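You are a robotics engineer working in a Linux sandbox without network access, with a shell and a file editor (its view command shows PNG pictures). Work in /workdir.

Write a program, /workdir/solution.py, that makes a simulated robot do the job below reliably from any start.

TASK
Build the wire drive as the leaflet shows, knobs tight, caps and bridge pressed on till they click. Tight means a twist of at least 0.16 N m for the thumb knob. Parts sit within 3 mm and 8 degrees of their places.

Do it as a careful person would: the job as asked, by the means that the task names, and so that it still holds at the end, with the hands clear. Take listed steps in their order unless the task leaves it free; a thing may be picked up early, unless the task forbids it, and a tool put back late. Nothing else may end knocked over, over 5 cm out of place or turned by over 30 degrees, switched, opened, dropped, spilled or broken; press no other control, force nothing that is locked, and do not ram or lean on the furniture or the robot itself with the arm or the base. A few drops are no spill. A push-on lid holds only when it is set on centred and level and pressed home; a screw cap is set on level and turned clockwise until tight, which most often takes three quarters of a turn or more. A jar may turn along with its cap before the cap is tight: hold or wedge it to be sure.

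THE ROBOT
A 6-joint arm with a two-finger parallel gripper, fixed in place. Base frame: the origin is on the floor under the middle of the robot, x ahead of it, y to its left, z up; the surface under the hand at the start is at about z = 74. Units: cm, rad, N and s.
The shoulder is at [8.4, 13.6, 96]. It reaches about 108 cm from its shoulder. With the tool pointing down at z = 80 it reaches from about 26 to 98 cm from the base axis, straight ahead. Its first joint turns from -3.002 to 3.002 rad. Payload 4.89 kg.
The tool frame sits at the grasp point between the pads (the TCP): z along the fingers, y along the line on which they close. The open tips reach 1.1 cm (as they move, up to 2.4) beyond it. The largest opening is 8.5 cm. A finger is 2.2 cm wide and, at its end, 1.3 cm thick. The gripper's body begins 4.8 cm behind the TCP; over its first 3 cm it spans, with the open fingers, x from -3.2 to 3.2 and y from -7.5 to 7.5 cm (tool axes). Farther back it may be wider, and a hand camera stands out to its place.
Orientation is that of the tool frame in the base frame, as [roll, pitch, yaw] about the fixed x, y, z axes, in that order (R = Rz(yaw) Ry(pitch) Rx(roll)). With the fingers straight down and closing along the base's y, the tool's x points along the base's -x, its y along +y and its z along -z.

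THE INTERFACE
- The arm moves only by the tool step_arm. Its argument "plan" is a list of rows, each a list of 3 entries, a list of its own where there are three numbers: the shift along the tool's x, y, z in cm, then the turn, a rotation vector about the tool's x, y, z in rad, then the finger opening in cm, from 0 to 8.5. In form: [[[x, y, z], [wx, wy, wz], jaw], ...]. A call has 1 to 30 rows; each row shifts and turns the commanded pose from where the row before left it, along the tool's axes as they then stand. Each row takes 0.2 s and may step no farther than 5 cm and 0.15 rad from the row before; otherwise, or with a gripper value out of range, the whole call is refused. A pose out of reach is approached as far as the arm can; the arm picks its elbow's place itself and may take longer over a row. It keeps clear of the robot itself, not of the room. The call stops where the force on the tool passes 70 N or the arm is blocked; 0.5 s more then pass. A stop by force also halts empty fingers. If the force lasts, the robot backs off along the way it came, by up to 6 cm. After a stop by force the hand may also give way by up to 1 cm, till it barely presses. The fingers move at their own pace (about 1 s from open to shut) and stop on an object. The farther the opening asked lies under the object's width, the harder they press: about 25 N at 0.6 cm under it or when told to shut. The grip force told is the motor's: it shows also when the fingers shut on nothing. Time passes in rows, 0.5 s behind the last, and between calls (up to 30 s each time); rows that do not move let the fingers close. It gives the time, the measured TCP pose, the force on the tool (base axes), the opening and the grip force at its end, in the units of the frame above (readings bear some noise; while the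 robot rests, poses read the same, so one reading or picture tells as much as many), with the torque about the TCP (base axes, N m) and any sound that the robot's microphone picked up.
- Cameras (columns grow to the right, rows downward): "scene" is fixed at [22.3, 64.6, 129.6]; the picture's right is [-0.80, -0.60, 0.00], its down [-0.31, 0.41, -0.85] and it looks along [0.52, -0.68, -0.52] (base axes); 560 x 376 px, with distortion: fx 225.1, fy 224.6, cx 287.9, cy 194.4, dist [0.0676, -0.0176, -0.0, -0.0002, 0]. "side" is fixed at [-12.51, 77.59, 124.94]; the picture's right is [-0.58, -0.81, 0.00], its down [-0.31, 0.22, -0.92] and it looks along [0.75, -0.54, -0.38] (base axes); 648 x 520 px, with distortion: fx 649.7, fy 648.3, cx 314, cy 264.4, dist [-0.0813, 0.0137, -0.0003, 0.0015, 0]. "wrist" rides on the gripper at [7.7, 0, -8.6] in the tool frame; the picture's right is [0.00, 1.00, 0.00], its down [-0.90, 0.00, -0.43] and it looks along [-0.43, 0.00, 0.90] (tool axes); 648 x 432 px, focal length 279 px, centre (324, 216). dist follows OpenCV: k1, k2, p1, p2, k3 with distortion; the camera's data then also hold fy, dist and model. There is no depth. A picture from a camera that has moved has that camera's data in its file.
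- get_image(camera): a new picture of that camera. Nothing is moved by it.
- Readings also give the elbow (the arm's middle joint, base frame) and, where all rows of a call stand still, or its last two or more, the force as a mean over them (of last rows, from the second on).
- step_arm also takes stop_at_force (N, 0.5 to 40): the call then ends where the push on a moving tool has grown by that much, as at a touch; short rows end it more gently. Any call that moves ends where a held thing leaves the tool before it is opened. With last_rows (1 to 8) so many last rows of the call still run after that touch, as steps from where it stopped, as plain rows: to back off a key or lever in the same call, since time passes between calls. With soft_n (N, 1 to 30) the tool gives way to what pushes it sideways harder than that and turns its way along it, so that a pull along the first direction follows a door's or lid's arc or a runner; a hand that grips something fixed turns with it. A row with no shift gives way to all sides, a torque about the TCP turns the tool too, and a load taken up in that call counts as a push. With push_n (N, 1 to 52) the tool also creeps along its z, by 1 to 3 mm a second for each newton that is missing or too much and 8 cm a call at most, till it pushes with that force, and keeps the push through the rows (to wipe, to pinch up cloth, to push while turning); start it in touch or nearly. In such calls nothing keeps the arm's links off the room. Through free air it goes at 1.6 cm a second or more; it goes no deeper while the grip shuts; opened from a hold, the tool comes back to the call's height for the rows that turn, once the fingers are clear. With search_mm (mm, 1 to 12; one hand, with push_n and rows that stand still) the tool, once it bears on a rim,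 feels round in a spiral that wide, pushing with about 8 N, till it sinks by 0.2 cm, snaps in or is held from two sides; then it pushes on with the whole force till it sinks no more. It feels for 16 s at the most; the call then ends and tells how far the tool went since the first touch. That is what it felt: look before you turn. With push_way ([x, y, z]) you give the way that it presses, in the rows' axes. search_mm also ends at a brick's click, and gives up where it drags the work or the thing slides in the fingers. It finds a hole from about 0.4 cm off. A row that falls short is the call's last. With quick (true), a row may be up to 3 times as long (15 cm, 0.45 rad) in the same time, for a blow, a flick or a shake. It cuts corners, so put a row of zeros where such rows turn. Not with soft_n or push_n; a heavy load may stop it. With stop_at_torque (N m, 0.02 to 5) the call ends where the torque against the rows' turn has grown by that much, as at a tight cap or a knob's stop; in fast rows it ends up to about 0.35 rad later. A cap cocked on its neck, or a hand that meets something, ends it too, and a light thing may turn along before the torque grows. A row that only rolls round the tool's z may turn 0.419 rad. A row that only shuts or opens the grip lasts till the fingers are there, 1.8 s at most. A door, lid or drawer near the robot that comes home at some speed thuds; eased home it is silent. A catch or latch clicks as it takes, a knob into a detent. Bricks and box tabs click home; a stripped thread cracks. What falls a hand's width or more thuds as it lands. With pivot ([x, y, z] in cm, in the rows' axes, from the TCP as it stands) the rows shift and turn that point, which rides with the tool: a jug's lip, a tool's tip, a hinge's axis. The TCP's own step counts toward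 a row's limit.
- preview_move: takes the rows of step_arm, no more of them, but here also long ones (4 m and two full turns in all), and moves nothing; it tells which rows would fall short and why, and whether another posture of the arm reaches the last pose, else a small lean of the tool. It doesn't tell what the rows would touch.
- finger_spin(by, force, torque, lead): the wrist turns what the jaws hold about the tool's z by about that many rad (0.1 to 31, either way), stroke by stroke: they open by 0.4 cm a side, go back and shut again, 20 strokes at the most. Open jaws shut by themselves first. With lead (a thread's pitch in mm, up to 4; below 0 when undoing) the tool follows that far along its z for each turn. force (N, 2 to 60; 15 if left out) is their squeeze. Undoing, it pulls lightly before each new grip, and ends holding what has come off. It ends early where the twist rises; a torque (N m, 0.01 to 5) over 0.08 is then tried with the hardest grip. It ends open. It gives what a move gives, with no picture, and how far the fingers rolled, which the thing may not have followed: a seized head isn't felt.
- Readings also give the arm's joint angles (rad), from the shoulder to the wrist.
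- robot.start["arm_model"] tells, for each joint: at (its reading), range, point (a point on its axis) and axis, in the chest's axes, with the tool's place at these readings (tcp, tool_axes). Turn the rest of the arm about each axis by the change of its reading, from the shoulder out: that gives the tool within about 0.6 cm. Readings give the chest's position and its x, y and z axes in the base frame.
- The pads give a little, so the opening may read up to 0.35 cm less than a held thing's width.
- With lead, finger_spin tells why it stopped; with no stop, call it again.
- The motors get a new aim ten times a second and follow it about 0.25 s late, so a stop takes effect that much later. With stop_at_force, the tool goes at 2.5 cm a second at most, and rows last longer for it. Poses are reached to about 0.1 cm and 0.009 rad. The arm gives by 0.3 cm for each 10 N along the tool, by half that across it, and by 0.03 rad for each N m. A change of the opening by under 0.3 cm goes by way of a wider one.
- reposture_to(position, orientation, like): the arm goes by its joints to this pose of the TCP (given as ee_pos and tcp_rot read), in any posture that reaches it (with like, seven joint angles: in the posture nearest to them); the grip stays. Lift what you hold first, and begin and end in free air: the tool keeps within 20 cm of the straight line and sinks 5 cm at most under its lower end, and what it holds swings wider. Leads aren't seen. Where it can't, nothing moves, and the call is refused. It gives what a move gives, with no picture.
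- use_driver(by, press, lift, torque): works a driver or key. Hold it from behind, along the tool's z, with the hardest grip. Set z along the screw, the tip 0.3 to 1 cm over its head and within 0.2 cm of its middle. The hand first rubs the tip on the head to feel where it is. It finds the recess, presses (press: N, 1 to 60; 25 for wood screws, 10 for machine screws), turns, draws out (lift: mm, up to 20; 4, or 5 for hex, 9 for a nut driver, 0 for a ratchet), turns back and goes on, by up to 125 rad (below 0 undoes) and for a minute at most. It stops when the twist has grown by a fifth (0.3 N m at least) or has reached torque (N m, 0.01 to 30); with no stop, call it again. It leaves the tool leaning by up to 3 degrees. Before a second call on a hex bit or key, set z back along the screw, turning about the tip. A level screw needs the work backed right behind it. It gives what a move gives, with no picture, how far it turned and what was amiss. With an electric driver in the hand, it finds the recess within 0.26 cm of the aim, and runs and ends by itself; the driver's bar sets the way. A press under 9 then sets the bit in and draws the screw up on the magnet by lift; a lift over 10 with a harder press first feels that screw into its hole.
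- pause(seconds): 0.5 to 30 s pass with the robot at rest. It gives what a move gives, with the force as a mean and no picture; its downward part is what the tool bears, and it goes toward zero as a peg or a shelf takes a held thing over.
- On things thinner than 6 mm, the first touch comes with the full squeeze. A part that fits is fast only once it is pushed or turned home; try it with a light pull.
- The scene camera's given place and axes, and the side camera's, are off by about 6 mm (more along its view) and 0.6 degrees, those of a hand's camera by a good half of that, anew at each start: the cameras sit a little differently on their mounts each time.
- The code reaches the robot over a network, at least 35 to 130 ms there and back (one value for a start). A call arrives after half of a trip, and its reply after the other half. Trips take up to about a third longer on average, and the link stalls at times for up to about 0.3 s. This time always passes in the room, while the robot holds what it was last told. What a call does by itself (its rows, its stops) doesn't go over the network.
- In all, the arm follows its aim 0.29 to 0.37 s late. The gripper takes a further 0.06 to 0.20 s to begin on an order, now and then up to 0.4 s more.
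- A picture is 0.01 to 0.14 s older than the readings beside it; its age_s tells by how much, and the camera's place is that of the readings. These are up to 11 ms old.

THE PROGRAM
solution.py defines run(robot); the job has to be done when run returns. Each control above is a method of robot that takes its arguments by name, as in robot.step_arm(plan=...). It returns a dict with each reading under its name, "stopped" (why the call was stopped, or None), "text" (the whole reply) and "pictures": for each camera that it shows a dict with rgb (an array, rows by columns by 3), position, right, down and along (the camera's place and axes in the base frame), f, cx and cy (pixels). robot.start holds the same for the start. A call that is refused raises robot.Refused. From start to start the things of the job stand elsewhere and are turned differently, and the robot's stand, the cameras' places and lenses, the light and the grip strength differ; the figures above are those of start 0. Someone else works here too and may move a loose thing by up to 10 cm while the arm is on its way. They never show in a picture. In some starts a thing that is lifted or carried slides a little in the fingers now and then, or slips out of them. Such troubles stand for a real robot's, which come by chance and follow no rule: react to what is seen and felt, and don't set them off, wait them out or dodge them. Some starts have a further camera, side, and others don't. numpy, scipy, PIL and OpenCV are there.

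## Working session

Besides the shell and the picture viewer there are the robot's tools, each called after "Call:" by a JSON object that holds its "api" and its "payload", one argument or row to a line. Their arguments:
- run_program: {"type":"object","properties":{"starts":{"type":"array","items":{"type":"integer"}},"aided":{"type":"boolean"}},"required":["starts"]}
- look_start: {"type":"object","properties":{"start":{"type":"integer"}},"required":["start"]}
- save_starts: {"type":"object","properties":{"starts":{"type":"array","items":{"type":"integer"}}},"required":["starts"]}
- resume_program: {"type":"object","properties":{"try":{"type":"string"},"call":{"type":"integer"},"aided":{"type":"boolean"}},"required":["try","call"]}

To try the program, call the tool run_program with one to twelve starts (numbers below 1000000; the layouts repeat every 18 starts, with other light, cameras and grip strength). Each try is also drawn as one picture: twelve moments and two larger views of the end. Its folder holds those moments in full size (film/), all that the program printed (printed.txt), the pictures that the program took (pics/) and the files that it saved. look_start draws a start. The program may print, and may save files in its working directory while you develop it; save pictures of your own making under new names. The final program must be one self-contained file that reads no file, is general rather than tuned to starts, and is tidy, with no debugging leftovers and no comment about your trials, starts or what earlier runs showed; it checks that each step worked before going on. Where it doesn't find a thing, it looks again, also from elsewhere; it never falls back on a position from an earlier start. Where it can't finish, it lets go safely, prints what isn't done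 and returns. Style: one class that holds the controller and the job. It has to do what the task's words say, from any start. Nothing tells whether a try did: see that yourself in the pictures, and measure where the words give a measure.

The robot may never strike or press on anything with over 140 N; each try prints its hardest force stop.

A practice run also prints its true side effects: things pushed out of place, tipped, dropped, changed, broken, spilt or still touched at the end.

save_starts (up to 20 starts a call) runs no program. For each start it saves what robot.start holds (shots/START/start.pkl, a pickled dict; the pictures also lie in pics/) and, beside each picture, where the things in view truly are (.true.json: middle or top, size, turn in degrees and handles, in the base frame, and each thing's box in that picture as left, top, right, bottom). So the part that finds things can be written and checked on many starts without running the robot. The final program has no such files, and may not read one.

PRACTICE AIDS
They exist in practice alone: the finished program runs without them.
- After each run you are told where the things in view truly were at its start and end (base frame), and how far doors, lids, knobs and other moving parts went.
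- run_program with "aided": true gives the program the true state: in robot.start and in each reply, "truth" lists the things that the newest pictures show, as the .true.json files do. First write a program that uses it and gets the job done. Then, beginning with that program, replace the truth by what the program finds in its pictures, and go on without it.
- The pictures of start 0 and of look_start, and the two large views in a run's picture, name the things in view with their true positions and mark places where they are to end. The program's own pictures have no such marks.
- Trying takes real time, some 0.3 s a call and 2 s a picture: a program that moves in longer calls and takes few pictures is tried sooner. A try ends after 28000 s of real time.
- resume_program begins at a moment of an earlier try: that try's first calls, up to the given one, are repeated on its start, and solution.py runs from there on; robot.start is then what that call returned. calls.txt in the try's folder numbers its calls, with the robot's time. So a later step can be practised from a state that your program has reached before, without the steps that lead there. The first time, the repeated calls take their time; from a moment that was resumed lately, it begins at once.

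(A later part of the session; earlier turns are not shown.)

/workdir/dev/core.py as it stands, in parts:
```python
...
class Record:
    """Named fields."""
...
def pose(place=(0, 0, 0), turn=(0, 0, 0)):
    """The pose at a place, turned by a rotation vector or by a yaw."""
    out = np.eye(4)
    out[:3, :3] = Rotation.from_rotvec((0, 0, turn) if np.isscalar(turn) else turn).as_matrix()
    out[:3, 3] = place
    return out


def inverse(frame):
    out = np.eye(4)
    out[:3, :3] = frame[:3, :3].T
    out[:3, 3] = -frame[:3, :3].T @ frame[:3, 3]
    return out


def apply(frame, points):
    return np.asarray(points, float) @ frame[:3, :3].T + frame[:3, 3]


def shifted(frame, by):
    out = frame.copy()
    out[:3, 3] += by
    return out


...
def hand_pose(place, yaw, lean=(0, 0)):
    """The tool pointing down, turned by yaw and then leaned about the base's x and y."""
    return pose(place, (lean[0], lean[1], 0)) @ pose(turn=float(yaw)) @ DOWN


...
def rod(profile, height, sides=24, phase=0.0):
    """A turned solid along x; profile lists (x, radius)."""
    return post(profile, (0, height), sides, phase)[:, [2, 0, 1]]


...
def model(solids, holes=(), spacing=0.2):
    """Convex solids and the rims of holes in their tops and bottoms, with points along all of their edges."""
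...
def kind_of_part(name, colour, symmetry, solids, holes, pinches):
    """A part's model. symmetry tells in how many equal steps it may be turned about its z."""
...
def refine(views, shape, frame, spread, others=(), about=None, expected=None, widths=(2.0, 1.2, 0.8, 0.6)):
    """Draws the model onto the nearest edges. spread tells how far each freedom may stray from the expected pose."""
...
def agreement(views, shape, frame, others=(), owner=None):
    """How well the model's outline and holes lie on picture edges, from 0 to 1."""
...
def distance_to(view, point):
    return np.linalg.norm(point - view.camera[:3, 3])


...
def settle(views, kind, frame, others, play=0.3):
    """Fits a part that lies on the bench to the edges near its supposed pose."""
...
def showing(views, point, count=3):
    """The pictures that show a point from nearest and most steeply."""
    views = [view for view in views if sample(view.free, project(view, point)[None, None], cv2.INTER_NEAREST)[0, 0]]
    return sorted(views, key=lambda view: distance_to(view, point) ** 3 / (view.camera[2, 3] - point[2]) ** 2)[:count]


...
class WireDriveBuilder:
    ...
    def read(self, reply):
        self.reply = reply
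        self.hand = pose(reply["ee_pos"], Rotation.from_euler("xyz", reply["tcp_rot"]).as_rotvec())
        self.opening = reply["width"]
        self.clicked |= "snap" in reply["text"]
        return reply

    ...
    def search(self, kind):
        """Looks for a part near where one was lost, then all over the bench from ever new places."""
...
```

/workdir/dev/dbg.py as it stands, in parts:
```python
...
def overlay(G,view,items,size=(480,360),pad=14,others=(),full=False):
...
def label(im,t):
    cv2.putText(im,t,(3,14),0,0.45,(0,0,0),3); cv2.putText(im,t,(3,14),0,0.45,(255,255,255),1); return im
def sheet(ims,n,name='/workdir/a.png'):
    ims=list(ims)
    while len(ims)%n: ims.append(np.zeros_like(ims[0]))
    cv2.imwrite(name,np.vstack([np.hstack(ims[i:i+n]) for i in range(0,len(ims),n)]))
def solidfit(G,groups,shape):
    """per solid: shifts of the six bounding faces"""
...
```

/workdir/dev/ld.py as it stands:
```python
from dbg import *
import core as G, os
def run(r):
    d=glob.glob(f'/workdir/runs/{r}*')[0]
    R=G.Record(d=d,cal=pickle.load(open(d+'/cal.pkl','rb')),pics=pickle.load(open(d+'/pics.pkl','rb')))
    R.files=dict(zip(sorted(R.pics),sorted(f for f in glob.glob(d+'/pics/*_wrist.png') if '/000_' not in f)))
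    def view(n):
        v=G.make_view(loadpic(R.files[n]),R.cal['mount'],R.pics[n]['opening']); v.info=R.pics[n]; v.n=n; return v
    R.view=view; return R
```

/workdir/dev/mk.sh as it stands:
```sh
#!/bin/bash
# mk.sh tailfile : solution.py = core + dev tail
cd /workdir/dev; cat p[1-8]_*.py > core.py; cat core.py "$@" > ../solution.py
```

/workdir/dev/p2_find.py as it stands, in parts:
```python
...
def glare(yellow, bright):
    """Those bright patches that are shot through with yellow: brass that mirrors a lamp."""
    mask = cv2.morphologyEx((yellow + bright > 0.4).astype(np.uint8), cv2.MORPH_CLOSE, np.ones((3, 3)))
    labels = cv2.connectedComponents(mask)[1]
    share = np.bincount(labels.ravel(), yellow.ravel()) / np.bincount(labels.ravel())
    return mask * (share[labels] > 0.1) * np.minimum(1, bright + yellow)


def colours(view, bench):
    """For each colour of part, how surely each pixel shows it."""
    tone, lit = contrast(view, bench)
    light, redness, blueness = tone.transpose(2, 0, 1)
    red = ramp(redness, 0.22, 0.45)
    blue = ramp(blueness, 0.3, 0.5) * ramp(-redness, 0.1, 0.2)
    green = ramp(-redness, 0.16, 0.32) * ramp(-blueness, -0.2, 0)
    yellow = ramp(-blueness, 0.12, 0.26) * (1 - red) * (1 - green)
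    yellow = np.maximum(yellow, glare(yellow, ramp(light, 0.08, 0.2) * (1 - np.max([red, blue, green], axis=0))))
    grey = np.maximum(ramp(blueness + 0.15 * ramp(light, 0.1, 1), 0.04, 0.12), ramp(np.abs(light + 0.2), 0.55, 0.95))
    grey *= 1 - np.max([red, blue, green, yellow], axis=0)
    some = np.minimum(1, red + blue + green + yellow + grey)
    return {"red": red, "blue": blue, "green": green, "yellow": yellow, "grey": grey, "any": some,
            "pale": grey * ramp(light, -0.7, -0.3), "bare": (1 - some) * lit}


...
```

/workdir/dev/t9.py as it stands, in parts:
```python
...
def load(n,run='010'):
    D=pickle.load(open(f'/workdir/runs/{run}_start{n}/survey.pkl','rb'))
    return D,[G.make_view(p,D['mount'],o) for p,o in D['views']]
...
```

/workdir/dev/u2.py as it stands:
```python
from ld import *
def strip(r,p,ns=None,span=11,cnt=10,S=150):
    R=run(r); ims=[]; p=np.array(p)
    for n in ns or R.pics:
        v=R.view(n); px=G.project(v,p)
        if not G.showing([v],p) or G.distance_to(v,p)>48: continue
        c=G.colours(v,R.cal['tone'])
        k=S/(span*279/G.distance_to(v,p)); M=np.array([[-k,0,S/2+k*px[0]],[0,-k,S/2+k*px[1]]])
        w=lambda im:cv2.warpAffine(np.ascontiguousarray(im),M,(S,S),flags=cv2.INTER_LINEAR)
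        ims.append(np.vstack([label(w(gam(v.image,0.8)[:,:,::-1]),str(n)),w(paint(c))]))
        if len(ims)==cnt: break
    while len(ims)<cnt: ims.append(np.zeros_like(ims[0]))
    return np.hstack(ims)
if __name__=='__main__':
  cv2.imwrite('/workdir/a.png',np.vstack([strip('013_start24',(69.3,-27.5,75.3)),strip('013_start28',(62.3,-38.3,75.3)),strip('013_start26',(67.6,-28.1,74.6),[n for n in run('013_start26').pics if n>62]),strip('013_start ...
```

View /workdir/a.png

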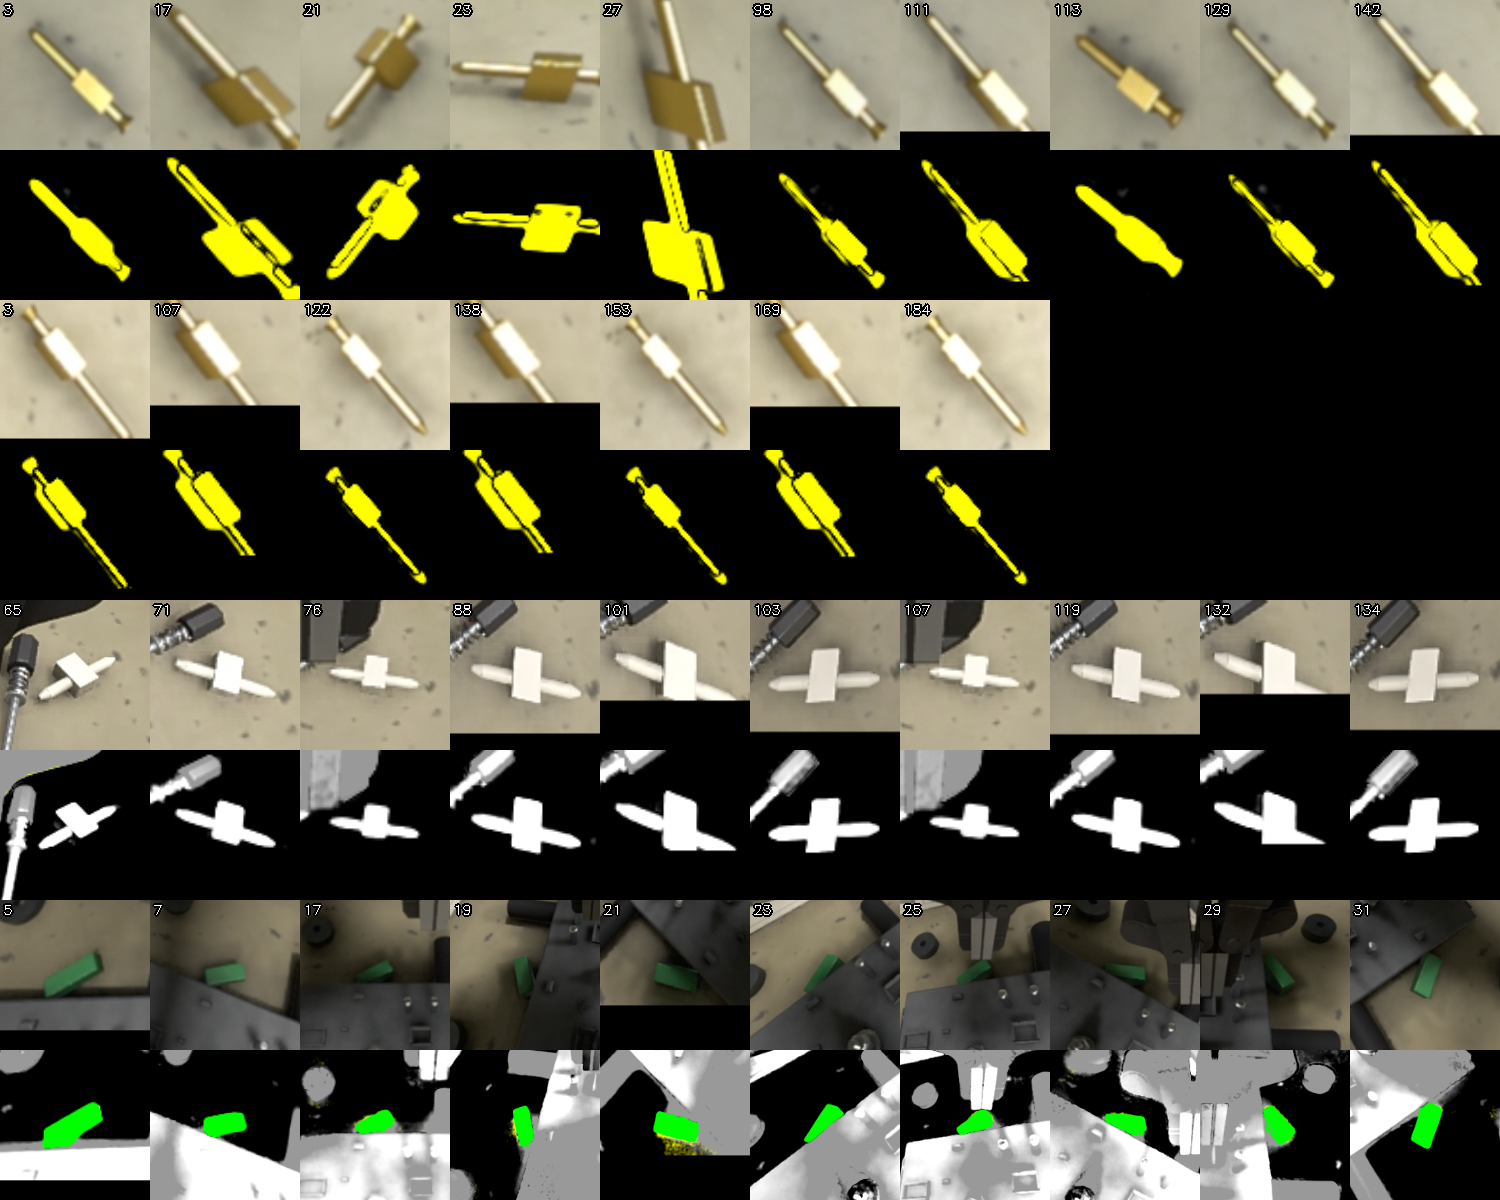

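```bash
cd /workdir/dev; python - <<'E'
s=open('p2_find.py').read()
old=s[s.index('    mask = cv2.morphologyEx((yellow + bright'):s.index('def colours(')]
new='''    both = cv2.morphologyEx(np.minimum(1, yellow + bright), cv2.MORPH_CLOSE, np.ones((5, 5)))
    labels = cv2.connectedComponents((both > 0.4).astype(np.uint8))[1]
    share = np.bincount(labels.ravel(), yellow.ravel()) / np.bincount(labels.ravel())
    return both * (labels > 0) * (share[labels] > 0.1)


'''
open('p2_find.py','w').write(s.replace(old,new))
E
bash mk.sh tail_log.py; python - <<'E'
from u2 import *
cv2.imwrite('/workdir/a.png',np.vstack([strip('011_start19',(35,4,75),span=26,cnt=6,S=200),strip('012_start21',(40.2,-1.5,75),span=20,cnt=6,S=200),strip('013_start26',(34.3,4,75),span=26,cnt=6,S=200)]))
E
```

```text
Traceback (most recent call last):
  File "<stdin>", line 2, in <module>
  File "/workdir/dev/u2.py", line 12, in strip
    while len(ims)<cnt: ims.append(np.zeros_like(ims[0]))
                                                 ~~~^^^
IndexError: list index out of range
```

View /workdir/a.png

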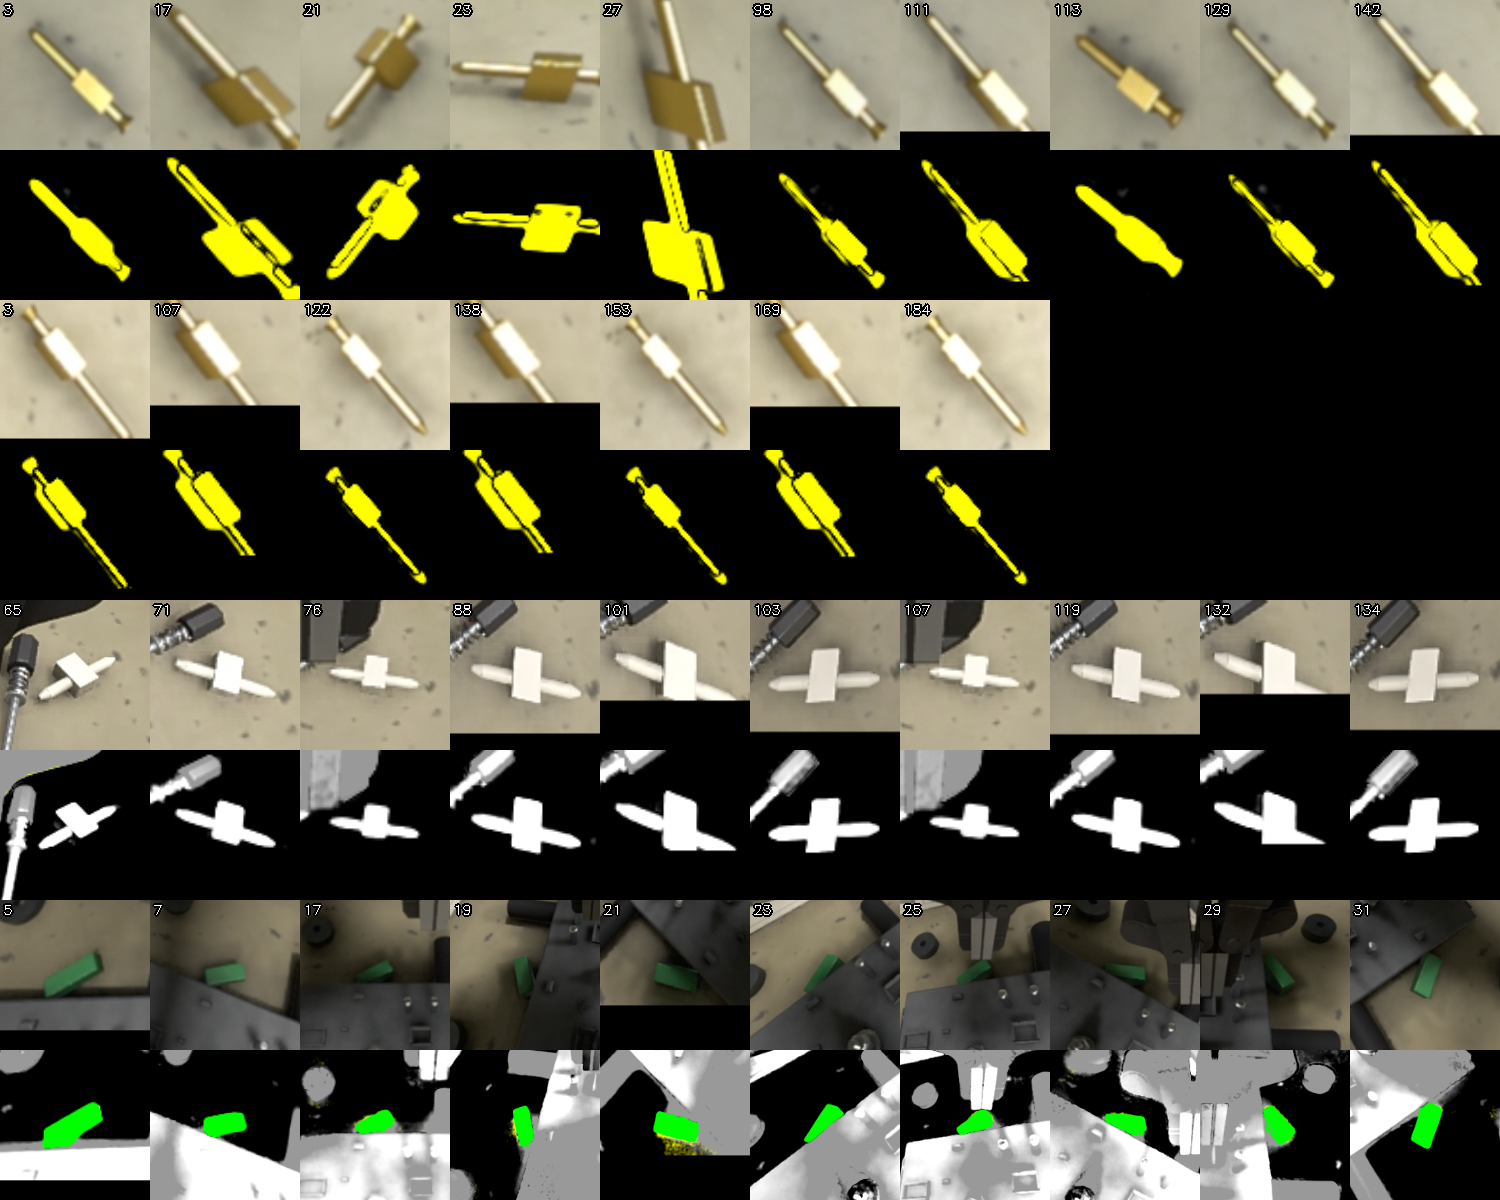

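```bash
cd /workdir/dev; python - <<'E'
from ld import *
names=[k.name for k in G.KINDS]
for s in range(18):
    fs=glob.glob(f'/workdir/shots/{s}/**/*.true.json',recursive=True)
    T={}
    for f in fs:
        j=json.load(open(f)); j=j if isinstance(j,list) else j.get('things',j)
        for t in j: T[(t['name'],tuple(np.round(t.get('centre',t.get('top',[0])))))]=t
    P=np.array([t['centre'] for t in T.values() if t['name'] in names]); H=[t['centre'] for t in T.values() if 'hous' in t['name']]
    if len(P):
        r=np.hypot(P[:,0]-8.4,P[:,1]-13.6); b=np.arctan2(P[:,1]-13.6,P[:,0]-8.4)
        print(s,len(P),H[:1],'x',P[:,0].min(),P[:,0].max(),'y',P[:,1].min(),P[:,1].max(),'r',r.min().round(),r.max().round(),'b',b.min().round(2),b.max().round(2))
E
cat st.py | head -30; python st.py 2>&1 | tail -40
```

```text
0 16 [] x 44.7 85.1 y -20.9 53.7 r 42.0 84.0 b -0.58 0.66
1 15 [] x 49.9 83.0 y -43.8 55.7 r 42.0 82.0 b -0.81 0.62
2 16 [] x 47.9 92.0 y -31.5 64.9 r 51.0 90.0 b -0.69 0.78
3 16 [] x 58.5 98.3 y -50.7 52.0 r 51.0 97.0 b -0.8 0.58
4 16 [] x 41.5 79.3 y -32.8 65.5 r 35.0 80.0 b -0.74 0.98
5 15 [] x 49.4 78.0 y -13.5 77.3 r 41.0 88.0 b -0.58 0.92
6 16 [] x 50.4 87.0 y -39.5 52.2 r 46.0 87.0 b -0.9 0.65
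7 16 [] x 43.1 84.4 y -27.8 73.1 r 46.0 84.0 b -0.68 0.95
8 16 [] x 49.3 90.8 y -38.6 59.3 r 42.0 87.0 b -0.7 0.66
9 16 [] x 51.7 89.0 y -31.1 58.5 r 48.0 87.0 b -0.8 0.72
10 16 [] x 45.5 88.5 y -38.3 59.4 r 37.0 87.0 b -0.77 0.75
11 16 [] x 45.5 85.3 y -25.0 71.0 r 39.0 87.0 b -0.57 0.72
12 16 [] x 58.6 94.4 y -29.8 57.1 r 54.0 96.0 b -0.6 0.67
13 16 [] x 45.3 90.8 y -20.8 73.4 r 39.0 84.0 b -0.66 0.81
14 16 [] x 42.9 87.7 y -34.5 57.6 r 38.0 86.0 b -0.81 0.75
15 16 [] x 51.4 88.3 y -19.0 73.0 r 44.0 89.0 b -0.51 0.79
16 16 [] x 36.8 78.8 y -25.0 69.3 r 31.0 83.0 b -0.72 0.88
17 16 [] x 56.4 93.0 y -36.6 71.9 r 48.0 90.0 b -0.73 0.72
import re,sys,glob,numpy as np
np.set_printoptions(suppress=True,precision=2,linewidth=200)
K={}
for r in sys.argv[1:]:
  for d in sorted(glob.glob(f'/workdir/runs/{r}*')):
    A=[];S=[]
    for l in open(d+'/log.txt'):
        m=re.search(r'<([a-z ]+) .*TRUE\[(.*?)\] yaw(-?\d+)',l)
        if m and 'grasp' in l: v=np.r_[np.array(m[2].split(),float),int(m[3])]; A.append(v); K.setdefault(m[1],[]).append(v)
        if m and 'seating' in l: S.append(np.array(m[2].split(),float))
        if l.startswith('housing'): h=l.strip()
    print(d[-11:],len(A),np.median(A,0),np.std(A,0),np.median(S,0),h)
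for k,v in K.items(): print(k,len(v),np.mean(v,0),np.std(v,0))
```

```bash
cd /workdir/dev; cat > v3.py <<'E'
from ld import *
R=run('013_start22'); free=R.view(3).free
base=np.array([8.4,13.6])
def cover(rings,turn=0):
    V=[]
    for radius,lean,bearings in rings:
        for b in np.add(bearings,turn):
            out=np.array([np.cos(b),np.sin(b)]); h=G.hand_pose(np.r_[base+radius*out,107],b,lean*out[::-1]*(1,-1))
            V.append(G.Record(camera=h@G.CAMERA,centre=np.array([324,216.]),focal=279,free=free))
    print('     ',' '.join(f'{b:5.1f}' for b in np.arange(-1.1,1.3,0.15)))
    for r in (22,26,30,35,45,55,65,75,85,95,103):
        row=[]
        for b in np.arange(-1.1,1.3,0.15):
            p=np.r_[base+r*np.array([np.cos(b),np.sin(b)]),75]
            vs=[v for v in V if all(G.showing([v],p+d) for d in ((2,2,0),(-2,2,0),(2,-2,0),(-2,-2,0)))]
            row.append(f'{len(vs)}/{min([G.distance_to(v,p) for v in vs],default=0):3.0f}')
        print(f'{r:5d}',' '.join(row))
cover(((74, 0.2, (-0.42, -0.03, 0.36, 0.75)), (50, 0.0, (0.85, 0.2, -0.45))))
cover(((74, 0.2, (-0.62,-0.28, 0.06, 0.4, 0.74)), (48, -0.25, (0.85, 0.35, -0.15, -0.65))))
E
python v3.py; python st.py 012 013 | tail -12; grep -h seating /workdir/runs/01[23]*/log.txt | python -c "
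import sys,re,numpy as np,collections
K=collections.defaultdict(list)
for l in sys.stdin:
    m=re.search(r'<([a-z ]+ -?[\d.]+)>.*TRUE\[(.*?)\] yaw(-?\d+)',l)
    if m: K[m[1]].append(np.r_[np.array(m[2].split(),float),int(m[3])])
for k,v in K.items(): print(k,len(v),np.median(v,0).round(2),np.std(v,0).round(2))
"
```

```text
       -1.1  -1.0  -0.8  -0.7  -0.5  -0.3  -0.2  -0.0   0.1   0.2   0.4   0.6   0.7   0.9   1.0   1.2   1.3
   22 0/  0 0/  0 0/  0 0/  0 0/  0 0/  0 0/  0 0/  0 0/  0 0/  0 0/  0 0/  0 0/  0 0/  0 0/  0 0/  0 0/  0
   26 0/  0 0/  0 0/  0 0/  0 0/  0 0/  0 0/  0 0/  0 0/  0 0/  0 0/  0 0/  0 0/  0 0/  0 0/  0 0/  0 0/  0
   30 0/  0 0/  0 0/  0 0/  0 0/  0 0/  0 0/  0 0/  0 0/  0 0/  0 0/  0 0/  0 0/  0 0/  0 0/  0 0/  0 0/  0
   35 0/  0 0/  0 0/  0 0/  0 0/  0 0/  0 0/  0 0/  0 0/  0 0/  0 0/  0 0/  0 0/  0 0/  0 0/  0 0/  0 0/  0
   45 0/  0 1/ 46 1/ 43 1/ 42 1/ 41 2/ 41 2/ 42 2/ 42 2/ 41 2/ 41 2/ 42 2/ 43 2/ 41 1/ 41 1/ 41 1/ 43 1/ 45
   55 1/ 52 1/ 49 1/ 46 1/ 44 2/ 43 2/ 43 2/ 44 2/ 44 3/ 43 3/ 43 2/ 44 2/ 45 2/ 43 2/ 42 1/ 43 1/ 45 1/ 48
   65 1/ 57 1/ 53 1/ 50 1/ 48 1/ 59 2/ 47 2/ 48 2/ 48 2/ 47 3/ 47 2/ 48 2/ 49 2/ 47 1/ 57 1/ 47 1/ 49 1/ 52
   75 1/ 63 1/ 59 2/ 48 2/ 43 1/ 41 3/ 40 4/ 42 5/ 40 3/ 41 3/ 41 5/ 40 4/ 42 3/ 40 2/ 41 2/ 44 2/ 49 1/ 58
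   85 1/ 70 1/ 66 2/ 52 1/ 47 2/ 44 3/ 44 4/ 46 4/ 44 3/ 45 3/ 45 4/ 44 4/ 46 3/ 44 1/ 44 1/ 48 2/ 53 1/ 65
   95 0/  0 1/ 74 1/ 57 1/ 52 2/ 50 3/ 50 2/ 51 3/ 49 3/ 50 4/ 50 3/ 49 2/ 51 3/ 49 2/ 50 1/ 53 1/ 58 0/  0
  103 0/  0 0/  0 1/ 63 1/ 58 1/ 66 2/ 55 2/ 56 2/ 62 2/ 56 4/ 55 2/ 61 2/ 57 1/ 61 2/ 55 1/ 58 1/ 63 0/  0
       -1.1  -1.0  -0.8  -0.7  -0.5  -0.3  -0.2  -0.0   0.1   0.2   0.4   0.6   0.7   0.9   1.0   1.2   1.3
   22 0/  0 0/  0 0/  0 0/  0 0/  0 0/  0 0/  0 0/  0 0/  0 0/  0 0/  0 0/  0 0/  0 0/  0 0/  0 0/  0 0/  0
   26 0/  0 1/ 46 1/ 46 1/ 45 2/ 46 2/ 46 1/ 45 1/ 45 2/ 46 1/ 45 1/ 45 2/ 46 1/ 46 1/ 45 1/ 46 1/ 46 0/  0
   30 1/ 47 1/ 45 1/ 44 2/ 44 2/ 44 2/ 45 3/ 44 2/ 44 2/ 45 2/ 44 3/ 44 2/ 45 2/ 44 2/ 44 1/ 44 1/ 45 1/ 47
   35 1/ 46 2/ 44 2/ 43 2/ 43 2/ 43 3/ 44 3/ 43 3/ 43 4/ 44 3/ 43 3/ 43 3/ 44 2/ 43 2/ 43 2/ 43 1/ 44 1/ 46
   45 2/ 47 2/ 44 2/ 43 2/ 42 3/ 43 3/ 43 3/ 42 4/ 42 4/ 44 4/ 42 3/ 42 3/ 43 3/ 43 3/ 42 2/ 43 2/ 44 2/ 47
   55 1/ 49 2/ 46 2/ 45 1/ 50 3/ 45 3/ 45 2/ 49 3/ 44 4/ 46 2/ 48 2/ 49 3/ 45 3/ 45 1/ 50 2/ 45 2/ 46 1/ 49
   65 1/ 53 1/ 50 1/ 58 1/ 54 1/ 51 2/ 50 2/ 53 2/ 52 4/ 50 2/ 52 2/ 53 3/ 49 1/ 51 1/ 54 1/ 58 1/ 50 1/ 53
   75 1/ 59 1/ 46 2/ 42 3/ 40 2/ 41 4/ 40 5/ 41 4/ 41 3/ 40 3/ 42 5/ 40 3/ 42 2/ 40 3/ 41 2/ 44 1/ 49 1/ 59
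   85 1/ 56 1/ 50 1/ 46 2/ 44 2/ 45 3/ 44 3/ 44 3/ 45 3/ 44 3/ 45 3/ 44 2/ 45 2/ 44 2/ 45 1/ 48 1/ 53 0/  0
   95 1/ 62 1/ 56 1/ 51 2/ 49 2/ 50 3/ 50 3/ 50 3/ 50 3/ 49 3/ 51 3/ 49 3/ 51 2/ 49 2/ 50 1/ 53 1/ 59 0/  0
  103 1/ 67 1/ 61 1/ 56 1/ 62 2/ 55 2/ 59 3/ 55 3/ 55 2/ 60 3/ 56 2/ 61 3/ 56 1/ 60 2/ 55 1/ 58 1/ 64 0/  0
013_start29 36 [ 0.01  0.02 -0.1   0.  ] [0.07 0.05 0.02 0.57] [-0.02 -0.01  0.08] housing [66.79 14.98 76.92] [ 0.02  0.38 -0.  ]
inlet guide 14 [-0.02 -0.01 -0.05  0.07] [0.03 0.06 0.03 0.46]
middle guide 15 [ 0.01 -0.   -0.04 -0.07] [0.05 0.06 0.03 0.25]
outlet guide 9 [ 0.02  0.01 -0.06  0.  ] [0.05 0.06 0.02 0.  ]
drive roll 25 [ 0.    0.01 -0.06  0.08] [0.05 0.04 0.02 1.23]
thumb knob 24 [ 0.    0.01 -0.09  0.  ] [0.05 0.05 0.06 0.  ]
left red arm 12 [ 0.02  0.   -0.07 -0.17] [0.04 0.05 0.02 0.37]
right red arm 9 [ 0.02 -0.   -0.06 -0.67] [0.02 0.05 0.03 0.47]
green bridge 10 [-0.    0.01 -0.06  0.  ] [0.06 0.03 0.07 0.63]
pressure roll 13 [ 0.01  0.02 -0.06  0.  ] [0.05 0.04 0.02 0.  ]
yellow cap 13 [ 0.02  0.01 -0.08  0.  ] [0.05 0.06 0.06 0.  ]
tensioner 30 [ 0.01  0.03 -0.09  0.1 ] [0.15 0.05 0.02 0.3 ]
inlet guide -11.2 20 [ 0.01 -0.08  0.06  0.  ] [0.02 0.03 0.03 0.  ]
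middle guide 0.0 11 [-0.02 -0.07  0.07  0.  ] [0.14 0.03 0.06 1.15]
outlet guide 11.2 14 [-0.04 -0.07  0.06  0.  ] [0.02 0.03 0.02 0.  ]
drive roll -4.5 9 [-0.02 -0.04  0.06  0.  ] [0.02 0.04 0.02 2.16]
drive roll 4.5 10 [-0.02  0.03  0.06 -1.  ] [0.02 0.04 0.02 2.01]
thumb knob -4.5 9 [-0.02  0.03  0.04  0.  ] [0.02 0.03 0.02 0.  ]
thumb knob 4.5 8 [-0.02  0.02  0.04  0.  ] [0.02 0.04 0.02 0.  ]
left red arm -1.3 13 [-0.02 -0.02  0.08  1.  ] [0.02 0.07 0.02 0.74]
right red arm 1.3 13 [-0.02  0.    0.08  0.  ] [0.02 0.04 0.02 0.62]
green bridge 0.0 6 [-0.02 -0.01  0.14  0.  ] [0.01 0.03 0.02 0.  ]
pressure roll -4.5 6 [-0.02 -0.03  0.06  0.  ] [0.04 0.07 0.02 0.  ]
pressure roll 4.5 6 [-0.02 -0.01  0.06  0.  ] [0.06 0.04 0.02 0.  ]
yellow cap -4.5 6 [-0.02  0.    0.08  0.  ] [0.01 0.04 0.03 0.  ]
yellow cap 4.5 6 [-0.02  0.    0.08  0.  ] [0.01 0.02 0.03 0.  ]
tensioner -8.6 10 [-0.02  0.02  0.12  0.  ] [0.03 0.03 0.02 0.3 ]
tensioner 8.6 8 [0.02 0.03 0.11 0.  ] [0.06 0.04 0.02 0.66]
```

```bash
cd /workdir/dev; cat > v4.py <<'E'
from ld import *
import copy
cv2.setNumThreads(1)
K=G.TENSIONER
def trueframe(t,b,K=K):
    f=G.pose((0,0,0),np.radians(t['yaw']+90))@K.rests[0]
    c=G.apply(f,(K.corners.min(0)+K.corners.max(0))/2); return G.shifted(f,np.r_[np.array(t['centre'][:2])-c[:2],b])
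cases=[]
for d in sorted(glob.glob('/workdir/runs/01[23]*')):
    R=run(os.path.basename(d)); b=R.cal['housing'][2,3]-3
    for n,i in R.pics.items():
        if i['held'] or n<33 or i['hand'][2,3]>85: continue
        for t in i['truth']:
            if t['name']=='tensioner' and t['centre'][2]<75.5 and not t['tilt']:
                f=trueframe(t,b)
                if min(np.linalg.norm(G.apply(G.inverse(i['hand']),G.apply(f,(x,0,.8)))[:2]) for x in (0,11))<1.5: cases.append((os.path.basename(d),R.view(n),f))
cases=[c for k,c in enumerate(cases) if c[0]!='013_start29' or k%5==0]
def variant(solids,keep=None):
    k=G.kind_of_part('t','grey',1,solids,K.holes,[])
    if keep is not None:
        m=keep(k)
        for a in ("points","tangents","normals","crease","owner","bias"): setattr(k,a,getattr(k,a)[m])
    return k
S=K.solids
VAR={'now':K,'nospring':variant([S[0],G.rod([(0.75,0.28),(9.8,0.28)],0.85),S[4]]),
 'spring':variant([S[0],S[1],G.rod([(7.35,0.6),(9.8,0.6)],0.85),S[4]]),
 'noends':variant(S,lambda k:~np.isin(k.owner,(2,3))&~((k.owner==1)&(np.abs(k.tangents[:,0])<.5))),
 'eye':variant(S,lambda k:np.isin(k.owner,(0,5,6))|(np.abs(k.tangents[:,0])>.9)&(k.owner!=3))}
rng=np.random.default_rng(0)
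for r,v,f in cases:
    row=[]
    for name,k in VAR.items():
        e=[(G.inverse(f)@G.settle([v],k,f@G.pose((dx,0.1,0),0.01),(),0.5))[0,3] for dx in (-0.3,0,0.3)]
        row.append(name+str(np.round(e,2)))
    print(r,v.n,G.apply(G.inverse(v.hand),G.apply(f,[(0,0,0),(11,0,0)]))[:,0].round(),*row)
E
OMP_NUM_THREADS=1 python v4.py
```

```text
012_start20 375 [ -0. -11.] now[-0.1  -0.11 -0.14] nospring[-0.13 -0.16 -0.17] spring[-0.12 -0.15 -0.17] noends[-0.13 -0.16 -0.17] eye[-0.14 -0.16 -0.17]
012_start20 394 [  0. -10.] now[-0.2  -0.2  -0.21] nospring[-0.21 -0.21 -0.22] spring[-0.21 -0.21 -0.21] noends[-0.21 -0.21 -0.21] eye[-0.21 -0.21 -0.22]
012_start20 407 [  0. -11.] now[-0.12 -0.11 -0.11] nospring[-0.13 -0.12 -0.14] spring[-0.14 -0.13 -0.12] noends[-0.14 -0.13 -0.13] eye[-0.15 -0.13 -0.17]
012_start21 387 [ -0. -11.] now[-0.09 -0.09 -0.09] nospring[-0.09 -0.09 -0.09] spring[-0.1 -0.1 -0.1] noends[-0.09 -0.09 -0.09] eye[-0.1 -0.1 -0.1]
012_start21 412 [ -0. -11.] now[-0.08 -0.07 -0.07] nospring[-0.08 -0.08 -0.07] spring[-0.08 -0.08 -0.07] noends[-0.08 -0.08 -0.08] eye[-0.08 -0.08 -0.07]
013_start22 374 [  0. -11.] now[-0.09 -0.1  -0.1 ] nospring[-0.11 -0.11 -0.11] spring[-0.11 -0.11 -0.1 ] noends[-0.11 -0.11 -0.11] eye[-0.11 -0.11 -0.11]
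013_start22 396 [ -0. -11.] now[-0.16 -0.15 -0.13] nospring[-0.17 -0.17 -0.17] spring[-0.17 -0.17 -0.16] noends[-0.18 -0.17 -0.15] eye[-0.18 -0.18 -0.15]
013_start23 374 [  0. -11.] now[-0.13 -0.13 -0.13] nospring[-0.15 -0.15 -0.16] spring[-0.15 -0.15 -0.14] noends[-0.16 -0.16 -0.15] eye[-0.17 -0.16 -0.16]
013_start23 395 [  0. -11.] now[-0.08 -0.06 -0.07] nospring[-0.09 -0.11 -0.08] spring[-0.08 -0.07 -0.07] noends[-0.1  -0.11 -0.09] eye[-0.12 -0.12 -0.1 ]
013_start25 344 [ -0. -11.] now[-0.16 -0.18 -0.17] nospring[-0.19 -0.2  -0.2 ] spring[-0.2  -0.2  -0.19] noends[-0.2  -0.2  -0.19] eye[-0.21 -0.21 -0.21]
013_start25 366 [  0. -11.] now[-0.09 -0.1  -0.09] nospring[-0.1  -0.13 -0.11] spring[-0.11 -0.15  0.51] noends[-0.1  -0.14 -0.11] eye[-0.13 -0.16 -0.16]
013_start29 416 [-11.  -0.] now[0.06 0.07 0.05] nospring[0.06 0.07 0.05] spring[0.07 0.08 0.06] noends[0.06 0.06 0.05] eye[0.15 0.2  0.07]
013_start29 475 [-11.   0.] now[ 0.06 -0.    0.  ] nospring[0.05 0.   0.  ] spring[0.05 0.   0.01] noends[ 0.05 -0.    0.  ] eye[0.18 0.14 0.15]
013_start29 534 [-11.   0.] now[0.03 0.   0.01] nospring[0.   0.   0.01] spring[0.04 0.   0.01] noends[-0.  0.  0.] eye[0.16 0.04 0.05]
```

```bash
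cd /workdir/runs; grep -E -A3 'grasp.*<tensioner' 01[23]*/log.txt | grep -E 'grasp|step_arm|lower' | grep -v 'width=1.80' | sed -e 's/.log.txt//; s/{open.*lean/lean/' | cut -c1-170 | grep -v "stop_at_force': 3" | head -50; cd ../dev; python - <<'E'
from ld import *
R=run('013_start29')
print([t for t in R.pics[416]['truth'] if t['name']=='tensioner'])
E
```

```text
012_start20:  grasp t 892.2 <tensioner [ 55.9 -15.   74.8] up1.0 m1.67> lean 0.0 w 1.67 TRUE[-0.1   0.09 -0.08] yaw-0 tilt0
012_start20-   . 387 step_arm {'stop_at_force': 8} [ 0.04 -0.01  1.9 ] F [0.9, 0.0, -0.9] w 1.67 touch 
012_start20-   . 388 step_arm {'push_n': 8, 'search_mm': 3} [-0.1   0.02  0.04] F [0.2, 0.0, 1.1] w 1.67 stopped in row 3: it sank and bears again, or is held from two si
012_start20:  grasp t 926.3 <tensioner [93.1 46.9 74.8] up1.0 m1.63> lean 0.19 w 1.66 TRUE[-0.22 -0.02 -0.04] yaw-0 tilt0
012_start20:  grasp t 943.6 <tensioner [70.1 45.9 74.8] up1.0 m1.73> lean 0.0 w 1.67 TRUE[-0.12  0.1  -0.08] yaw0 tilt0
012_start20-   . 422 step_arm {'stop_at_force': 8} [ 0.1  -0.17  1.91] F [-0.5, 0.6, 0.5] w 1.67 touch 
012_start20-   . 423 step_arm {'push_n': 8, 'search_mm': 3} [-0.08  0.03  0.04] F [0.1, 0.7, -0.2] w 1.67 stopped in row 3: it sank and bears again, or is held from two s
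012_start21:  grasp t 943.2 <tensioner [ 66.9 -36.5  74.9] up1.0 m1.43> lean 0.0 w 1.68 TRUE[ 0.34 -0.05 -0.02] yaw0 tilt0
012_start21-   . 403 step_arm {'stop_at_force': 8} [ 0.07 -0.17  1.64] F [1.0, -0.5, 0.6] w 1.68 touch 
012_start21-    . 404 step_arm {'push_n': 4, 'pivot': [0.21180708108924762, -0.00711301912709672, 3.080499064719561]} [ 0.12 -0.08  1.56] F [1.5, 2.1, 3.4] w 1.68  
012_start21:  grasp t 980.9 <tensioner [63.5 48.8 74.9] up1.0 m1.53> lean 0.01 w 1.7 TRUE[-0.07  0.01 -0.02] yaw-0 tilt0
012_start21-   . 426 step_arm {'stop_at_force': 8} [-0.    0.05  0.01] F [-3.1, 0.1, 0.3] w 1.7 touch 
012_start21-  lower True [-0.    0.05  0.01]
013_start22:  grasp t 982.4 <tensioner [ 55.8 -32.1  74.8] up1.0 m1.49> lean 0.01 w 1.67 34.1 TRUE[ 0.49 -0.03 -0.05] yaw0 tilt0
013_start22-   . 385 step_arm {'stop_at_force': 8} [ 0.04 -0.08  1.94] F [0.7, -0.6, 0.0] w 1.67 touch 
013_start22-   . 386 step_arm {'push_n': 8, 'search_mm': 3} [0.47 0.04 0.04] F [-0.3, -0.4, 1.5] w 1.67 stopped in row 3: it sank and bears again, or is held from two sid
013_start22:  grasp t 1020.0 <tensioner [42.  65.5 74.8] up1.0 m1.57> lean 0.0 w 1.68 34.6 TRUE[-0.08  0.06 -0.05] yaw-0 tilt0
013_start22-   . 405 step_arm {'stop_at_force': 8} [-0.01  0.06  0.01] F [-0.3, 0.4, -0.4] w 1.68 touch 
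013_start22-  lower True [-0.01  0.06  0.01]
013_start23:  grasp t 966.7 <tensioner [52.9  1.5 74.8] up1.0 m1.46> lean 0.01 w 1.68 26.0 TRUE[-0.13 -0.06 -0.08] yaw-0 tilt0
013_start23-   . 385 step_arm {'stop_at_force': 8} [-0.05  0.05  0.04] F [0.3, -0.3, 0.1] w 1.68 touch 
013_start23-  lower True [-0.05  0.05  0.04]
013_start23:  grasp t 996.5 <tensioner [58.7 67.1 74.8] up1.0 m1.49> lean 0.0 w 1.69 26.0 TRUE[-0.15 -0.03 -0.08] yaw-0 tilt0
013_start23-   . 407 step_arm {'stop_at_force': 8} [-0.12 -0.03  0.03] F [0.3, 0.5, -0.3] w 1.69 touch 
013_start23-  lower True [-0.12 -0.03  0.03]
013_start25:  grasp t 899.4 <tensioner [ 63.5 -26.7  74.8] up1.0 m1.65> lean 0.0 w 1.66 20.1 TRUE[-0.14  0.03 -0.1 ] yaw-0 tilt0
013_start25-   . 356 step_arm {'stop_at_force': 8} [-0.06 -0.03  0.04] F [0.1, 0.0, 1.0] w 1.66 touch 
013_start25-  lower True [-0.06 -0.03  0.04]
013_start25:  grasp t 933.9 <tensioner [61.3 72.3 74.8] up1.0 m1.69> lean 0.0 w 1.67 20.7 TRUE[-0.1  0.  -0.1] yaw0 tilt0
013_start25-   . 377 step_arm {'stop_at_force': 8} [-0.02 -0.01  0.02] F [0.0, -0.3, 1.0] w 1.67 touch 
013_start25-  lower True [-0.02 -0.01  0.02]
013_start29:  grasp t 913.0 <tensioner [ 58.8 -20.2  74.8] up1.0 m1.56> lean 0.0 w 1.69 22.3 TRUE[ 0.36  0.02 -0.1 ] yaw-0 tilt0
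013_start29-   . 369 step_arm {'stop_at_force': 8} [0.05 0.06 1.95] F [0.8, 0.6, 0.1] w 1.69 touch 
013_start29-   . 370 step_arm {'push_n': 8, 'search_mm': 3} [0.27 0.07 0.04] F [-0.5, 0.9, -0.2] w 1.69 stopped in row 3: it sank and bears again, or is held from two sid
[{'name': 'tensioner', 'centre': [47.3, 30.7, 74.9], 'size': [1.8, 13.2, 1.8], 'yaw': 120.0, 'tilt': 0, 'foot_top_z': [74.0, 75.8]}, {'name': 'tensioner', 'centre': [69.3, 23.6, 79.6], 'size': [1.8, 13.2, 1.8], 'yaw': -90.0, 'tilt': 0, 'foot_top_z': [78.7, 80.5]}]
```

```bash
cd /workdir/dev; cat >> v4.py <<'E'
E
sed -i 's/^rng=np.random.*/if __name__!="__main__": cases=[]/' v4.py; cat > v5.py <<'E'
from ld import *
cv2.setNumThreads(1)
K=G.TENSIONER
def trueframe(t,b,K=K):
    f=G.pose((0,0,0),np.radians(t['yaw']+90))@K.rests[0]
    c=G.apply(f,(K.corners.min(0)+K.corners.max(0))/2); return G.shifted(f,np.r_[np.array(t['centre'][:2])-c[:2],b])
groups=[];cases=[]
for d in sorted(glob.glob('/workdir/runs/01[23]*')):
    R=run(os.path.basename(d)); b=R.cal['housing'][2,3]-3
    for n,i in R.pics.items():
        if i['held'] or n<17: continue
        for t in i['truth']:
            if t['name']=='tensioner' and t['centre'][2]<75.5 and not t['tilt']:
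                f=trueframe(t,b)
                if np.linalg.norm((i['hand']@G.CAMERA)[:3,3]-f[:3,3])<27 and (n<400 or '29' not in d[-2:]):
                    v=R.view(n)
                    if G.showing([v],f[:3,3]):
                        groups.append(([v],f))
                        if np.linalg.norm(G.apply(G.inverse(i['hand']),f[:3,3])[:2])<1.5: cases.append((d[-11:],v,f))
print(len(groups)); solidfit(G,groups,K)
def variant(solids,keep=None):
    k=G.kind_of_part('t','grey',1,solids,K.holes,[])
    if keep is not None:
        m=keep(k)
        for a in ("points","tangents","normals","crease","owner","bias"): setattr(k,a,getattr(k,a)[m])
    return k
S=K.solids
VAR={'now':K,'nospring':variant([S[0],G.rod([(0.75,0.28),(9.8,0.28)],0.85),S[4]])}
for r,v,f in cases:
    row=[]
    for name,k in VAR.items():
        fits=[G.refine([v],k,f@G.pose((dx,0,0)),(1,1,0,0,0,.1)) for dx in (-0.5,0,0.5)]
        row.append(name+' '.join(f'{(G.inverse(f)@g)[0,3]:5.2f}/{G.agreement([v],k,g):.2f}/{G.agreement([v],k,g,(),0):.2f}' for g in fits))
    e=[(G.inverse(f)@G.settle([v],K,f@G.pose((dx,0.1,0),0.01),(),0.8))[0,3] for dx in (-0.6,0,0.6)]
    print(r,v.n,*row,np.round(e,2))
E
OMP_NUM_THREADS=1 python v5.py
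```

```text
45
0 2623 lo [-0.8 -0.8  0. ] hi [0.8 0.8 1.6] -> lo [-0.82 -0.78 -0.1 ] hi [0.78 0.81 1.41]
1 3089 lo [ 0.75 -0.28  0.57] hi [7.35 0.28 1.13] -> lo [ 0.73 -0.23  0.62] hi [7.37 0.27 1.08]
2 1093 lo [ 7.35 -0.7   0.15] hi [7.5  0.7  1.55] -> lo [ 7.35 -0.7   0.12] hi [7.5  0.69 1.55]
3 846 lo [ 7.5  -0.28  0.57] hi [9.8  0.28 1.13] -> lo [ 7.45 -0.28  0.57] hi [9.84 0.28 1.13]
4 1741 lo [ 9.8  -0.89 -0.04] hi [12.35  0.89  1.74] -> lo [ 9.82 -0.89  0.02] hi [12.34  0.87  1.71]
5 829 lo [-0.4 -0.4  1.6] hi [0.4 0.4 1.6] -> lo [-0.41 -0.38  1.43] hi [0.37 0.4  1.6 ]
6 0 lo [-0.4 -0.4  0. ] hi [0.4 0.4 0. ] -> lo [-0.4 -0.4  0. ] hi [0.4 0.4 0. ]
012_start20 375 now-0.51/0.60/0.42 -0.10/0.82/0.84  0.52/0.70/0.52 nospring-0.51/0.64/0.41 -0.11/0.83/0.87  0.54/0.69/0.52 [-0.1  -0.1   0.56]
012_start20 394 now-0.32/0.72/0.64 -0.13/0.79/0.68  0.45/0.64/0.39 nospring-0.33/0.72/0.63 -0.18/0.81/0.77  0.45/0.61/0.39 [-0.18 -0.19 -0.2 ]
012_start20 407 now-0.53/0.59/0.39 -0.11/0.81/0.83  0.48/0.63/0.56 nospring-0.54/0.63/0.40 -0.11/0.80/0.84  0.48/0.62/0.55 [-0.12 -0.11  0.3 ]
012_start21 387 now-0.54/0.65/0.46 -0.08/0.82/0.87  0.49/0.71/0.50 nospring-0.55/0.66/0.44 -0.09/0.81/0.88  0.51/0.68/0.48 [-0.09 -0.07 -0.08]
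012_start21 412 now-0.56/0.64/0.42 -0.07/0.81/0.83  0.49/0.73/0.63 nospring-0.57/0.66/0.43 -0.07/0.80/0.82  0.50/0.72/0.65 [-0.06 -0.05  0.91]
013_start22 374 now-0.53/0.58/0.41 -0.08/0.79/0.87  0.49/0.63/0.50 nospring-0.53/0.59/0.41 -0.10/0.79/0.90  0.53/0.63/0.56 [-0.11 -0.09  0.39]
013_start22 396 now-0.56/0.55/0.51 -0.10/0.70/0.71  0.48/0.58/0.55 nospring-0.58/0.57/0.50 -0.14/0.70/0.81  0.48/0.57/0.55 [-0.17 -0.07  0.38]
013_start23 374 now-0.53/0.50/0.34 -0.12/0.69/0.82  0.47/0.58/0.53 nospring-0.57/0.52/0.32 -0.14/0.68/0.84  0.48/0.57/0.52 [-0.14 -0.12 -0.1 ]
013_start23 395 now-0.53/0.53/0.33 -0.06/0.66/0.69  0.42/0.58/0.42 nospring-0.54/0.55/0.33 -0.08/0.65/0.71  0.53/0.58/0.45 [-0.13 -0.09  0.24]
013_start25 344 now-0.51/0.60/0.48 -0.13/0.79/0.77  0.47/0.68/0.55 nospring-0.59/0.65/0.48 -0.16/0.77/0.83  0.46/0.64/0.56 [-0.17 -0.17  0.47]
013_start25 366 now-0.56/0.61/0.35 -0.09/0.81/0.82  0.52/0.64/0.51 nospring-0.57/0.63/0.37 -0.10/0.80/0.82  0.53/0.64/0.50 [-0.09 -0.09  0.34]
013_start29 355 now-0.55/0.64/0.36 -0.08/0.82/0.78  0.50/0.71/0.61 nospring-0.56/0.67/0.37 -0.10/0.81/0.81  0.51/0.72/0.60 [-0.13 -0.1  -0.1 ]
```

```bash
cd /workdir/dev; cat > v6.py <<'E'
from ld import *
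K=G.TENSIONER
def trueframe(t,b,K=K):
    f=G.pose((0,0,0),np.radians(t['yaw']+90))
    c=G.apply(f,(K.corners.min(0)+K.corners.max(0))/2); return G.shifted(f,np.r_[np.array(t['centre'][:2])-c[:2],b+(0.04 if t['centre'][2]<76 else 4.7)])
C=[]
for d in sorted(glob.glob('/workdir/runs/01[23]*')):
    R=run(os.path.basename(d)); b=R.cal['housing'][2,3]-3
    for n,i in R.pics.items():
        if i['held'] or n<17: continue
        for t in i['truth']:
            if t['name']=='tensioner' and not t['tilt']:
                f=trueframe(t,b); e=(i['hand']@G.CAMERA)[:3,3]-f[:3,3]; dist=np.linalg.norm(e)
                if dist<30: C.append((np.hypot(*e[:2])/dist**1.8*(1+abs(e@f[:3,1])/dist),R,n,f))
C.sort(key=lambda c:-c[0]); ims=[]
eye=G.model([K.solids[0]],K.holes[:1],0.5)
for s,R,n,f in C:
    v=R.view(n)
    if G.showing([v],f[:3,3]) and G.showing([v],f[:3,3]+(0,0,2)):
        ims.append(label(overlay(G,v,[(eye,f)],(300,300),12),f'{R.d[-7:]} {n}'))
    if len(ims)==10: break
sheet(ims,5)
E
python v6.py
```

```text
(no output)
```

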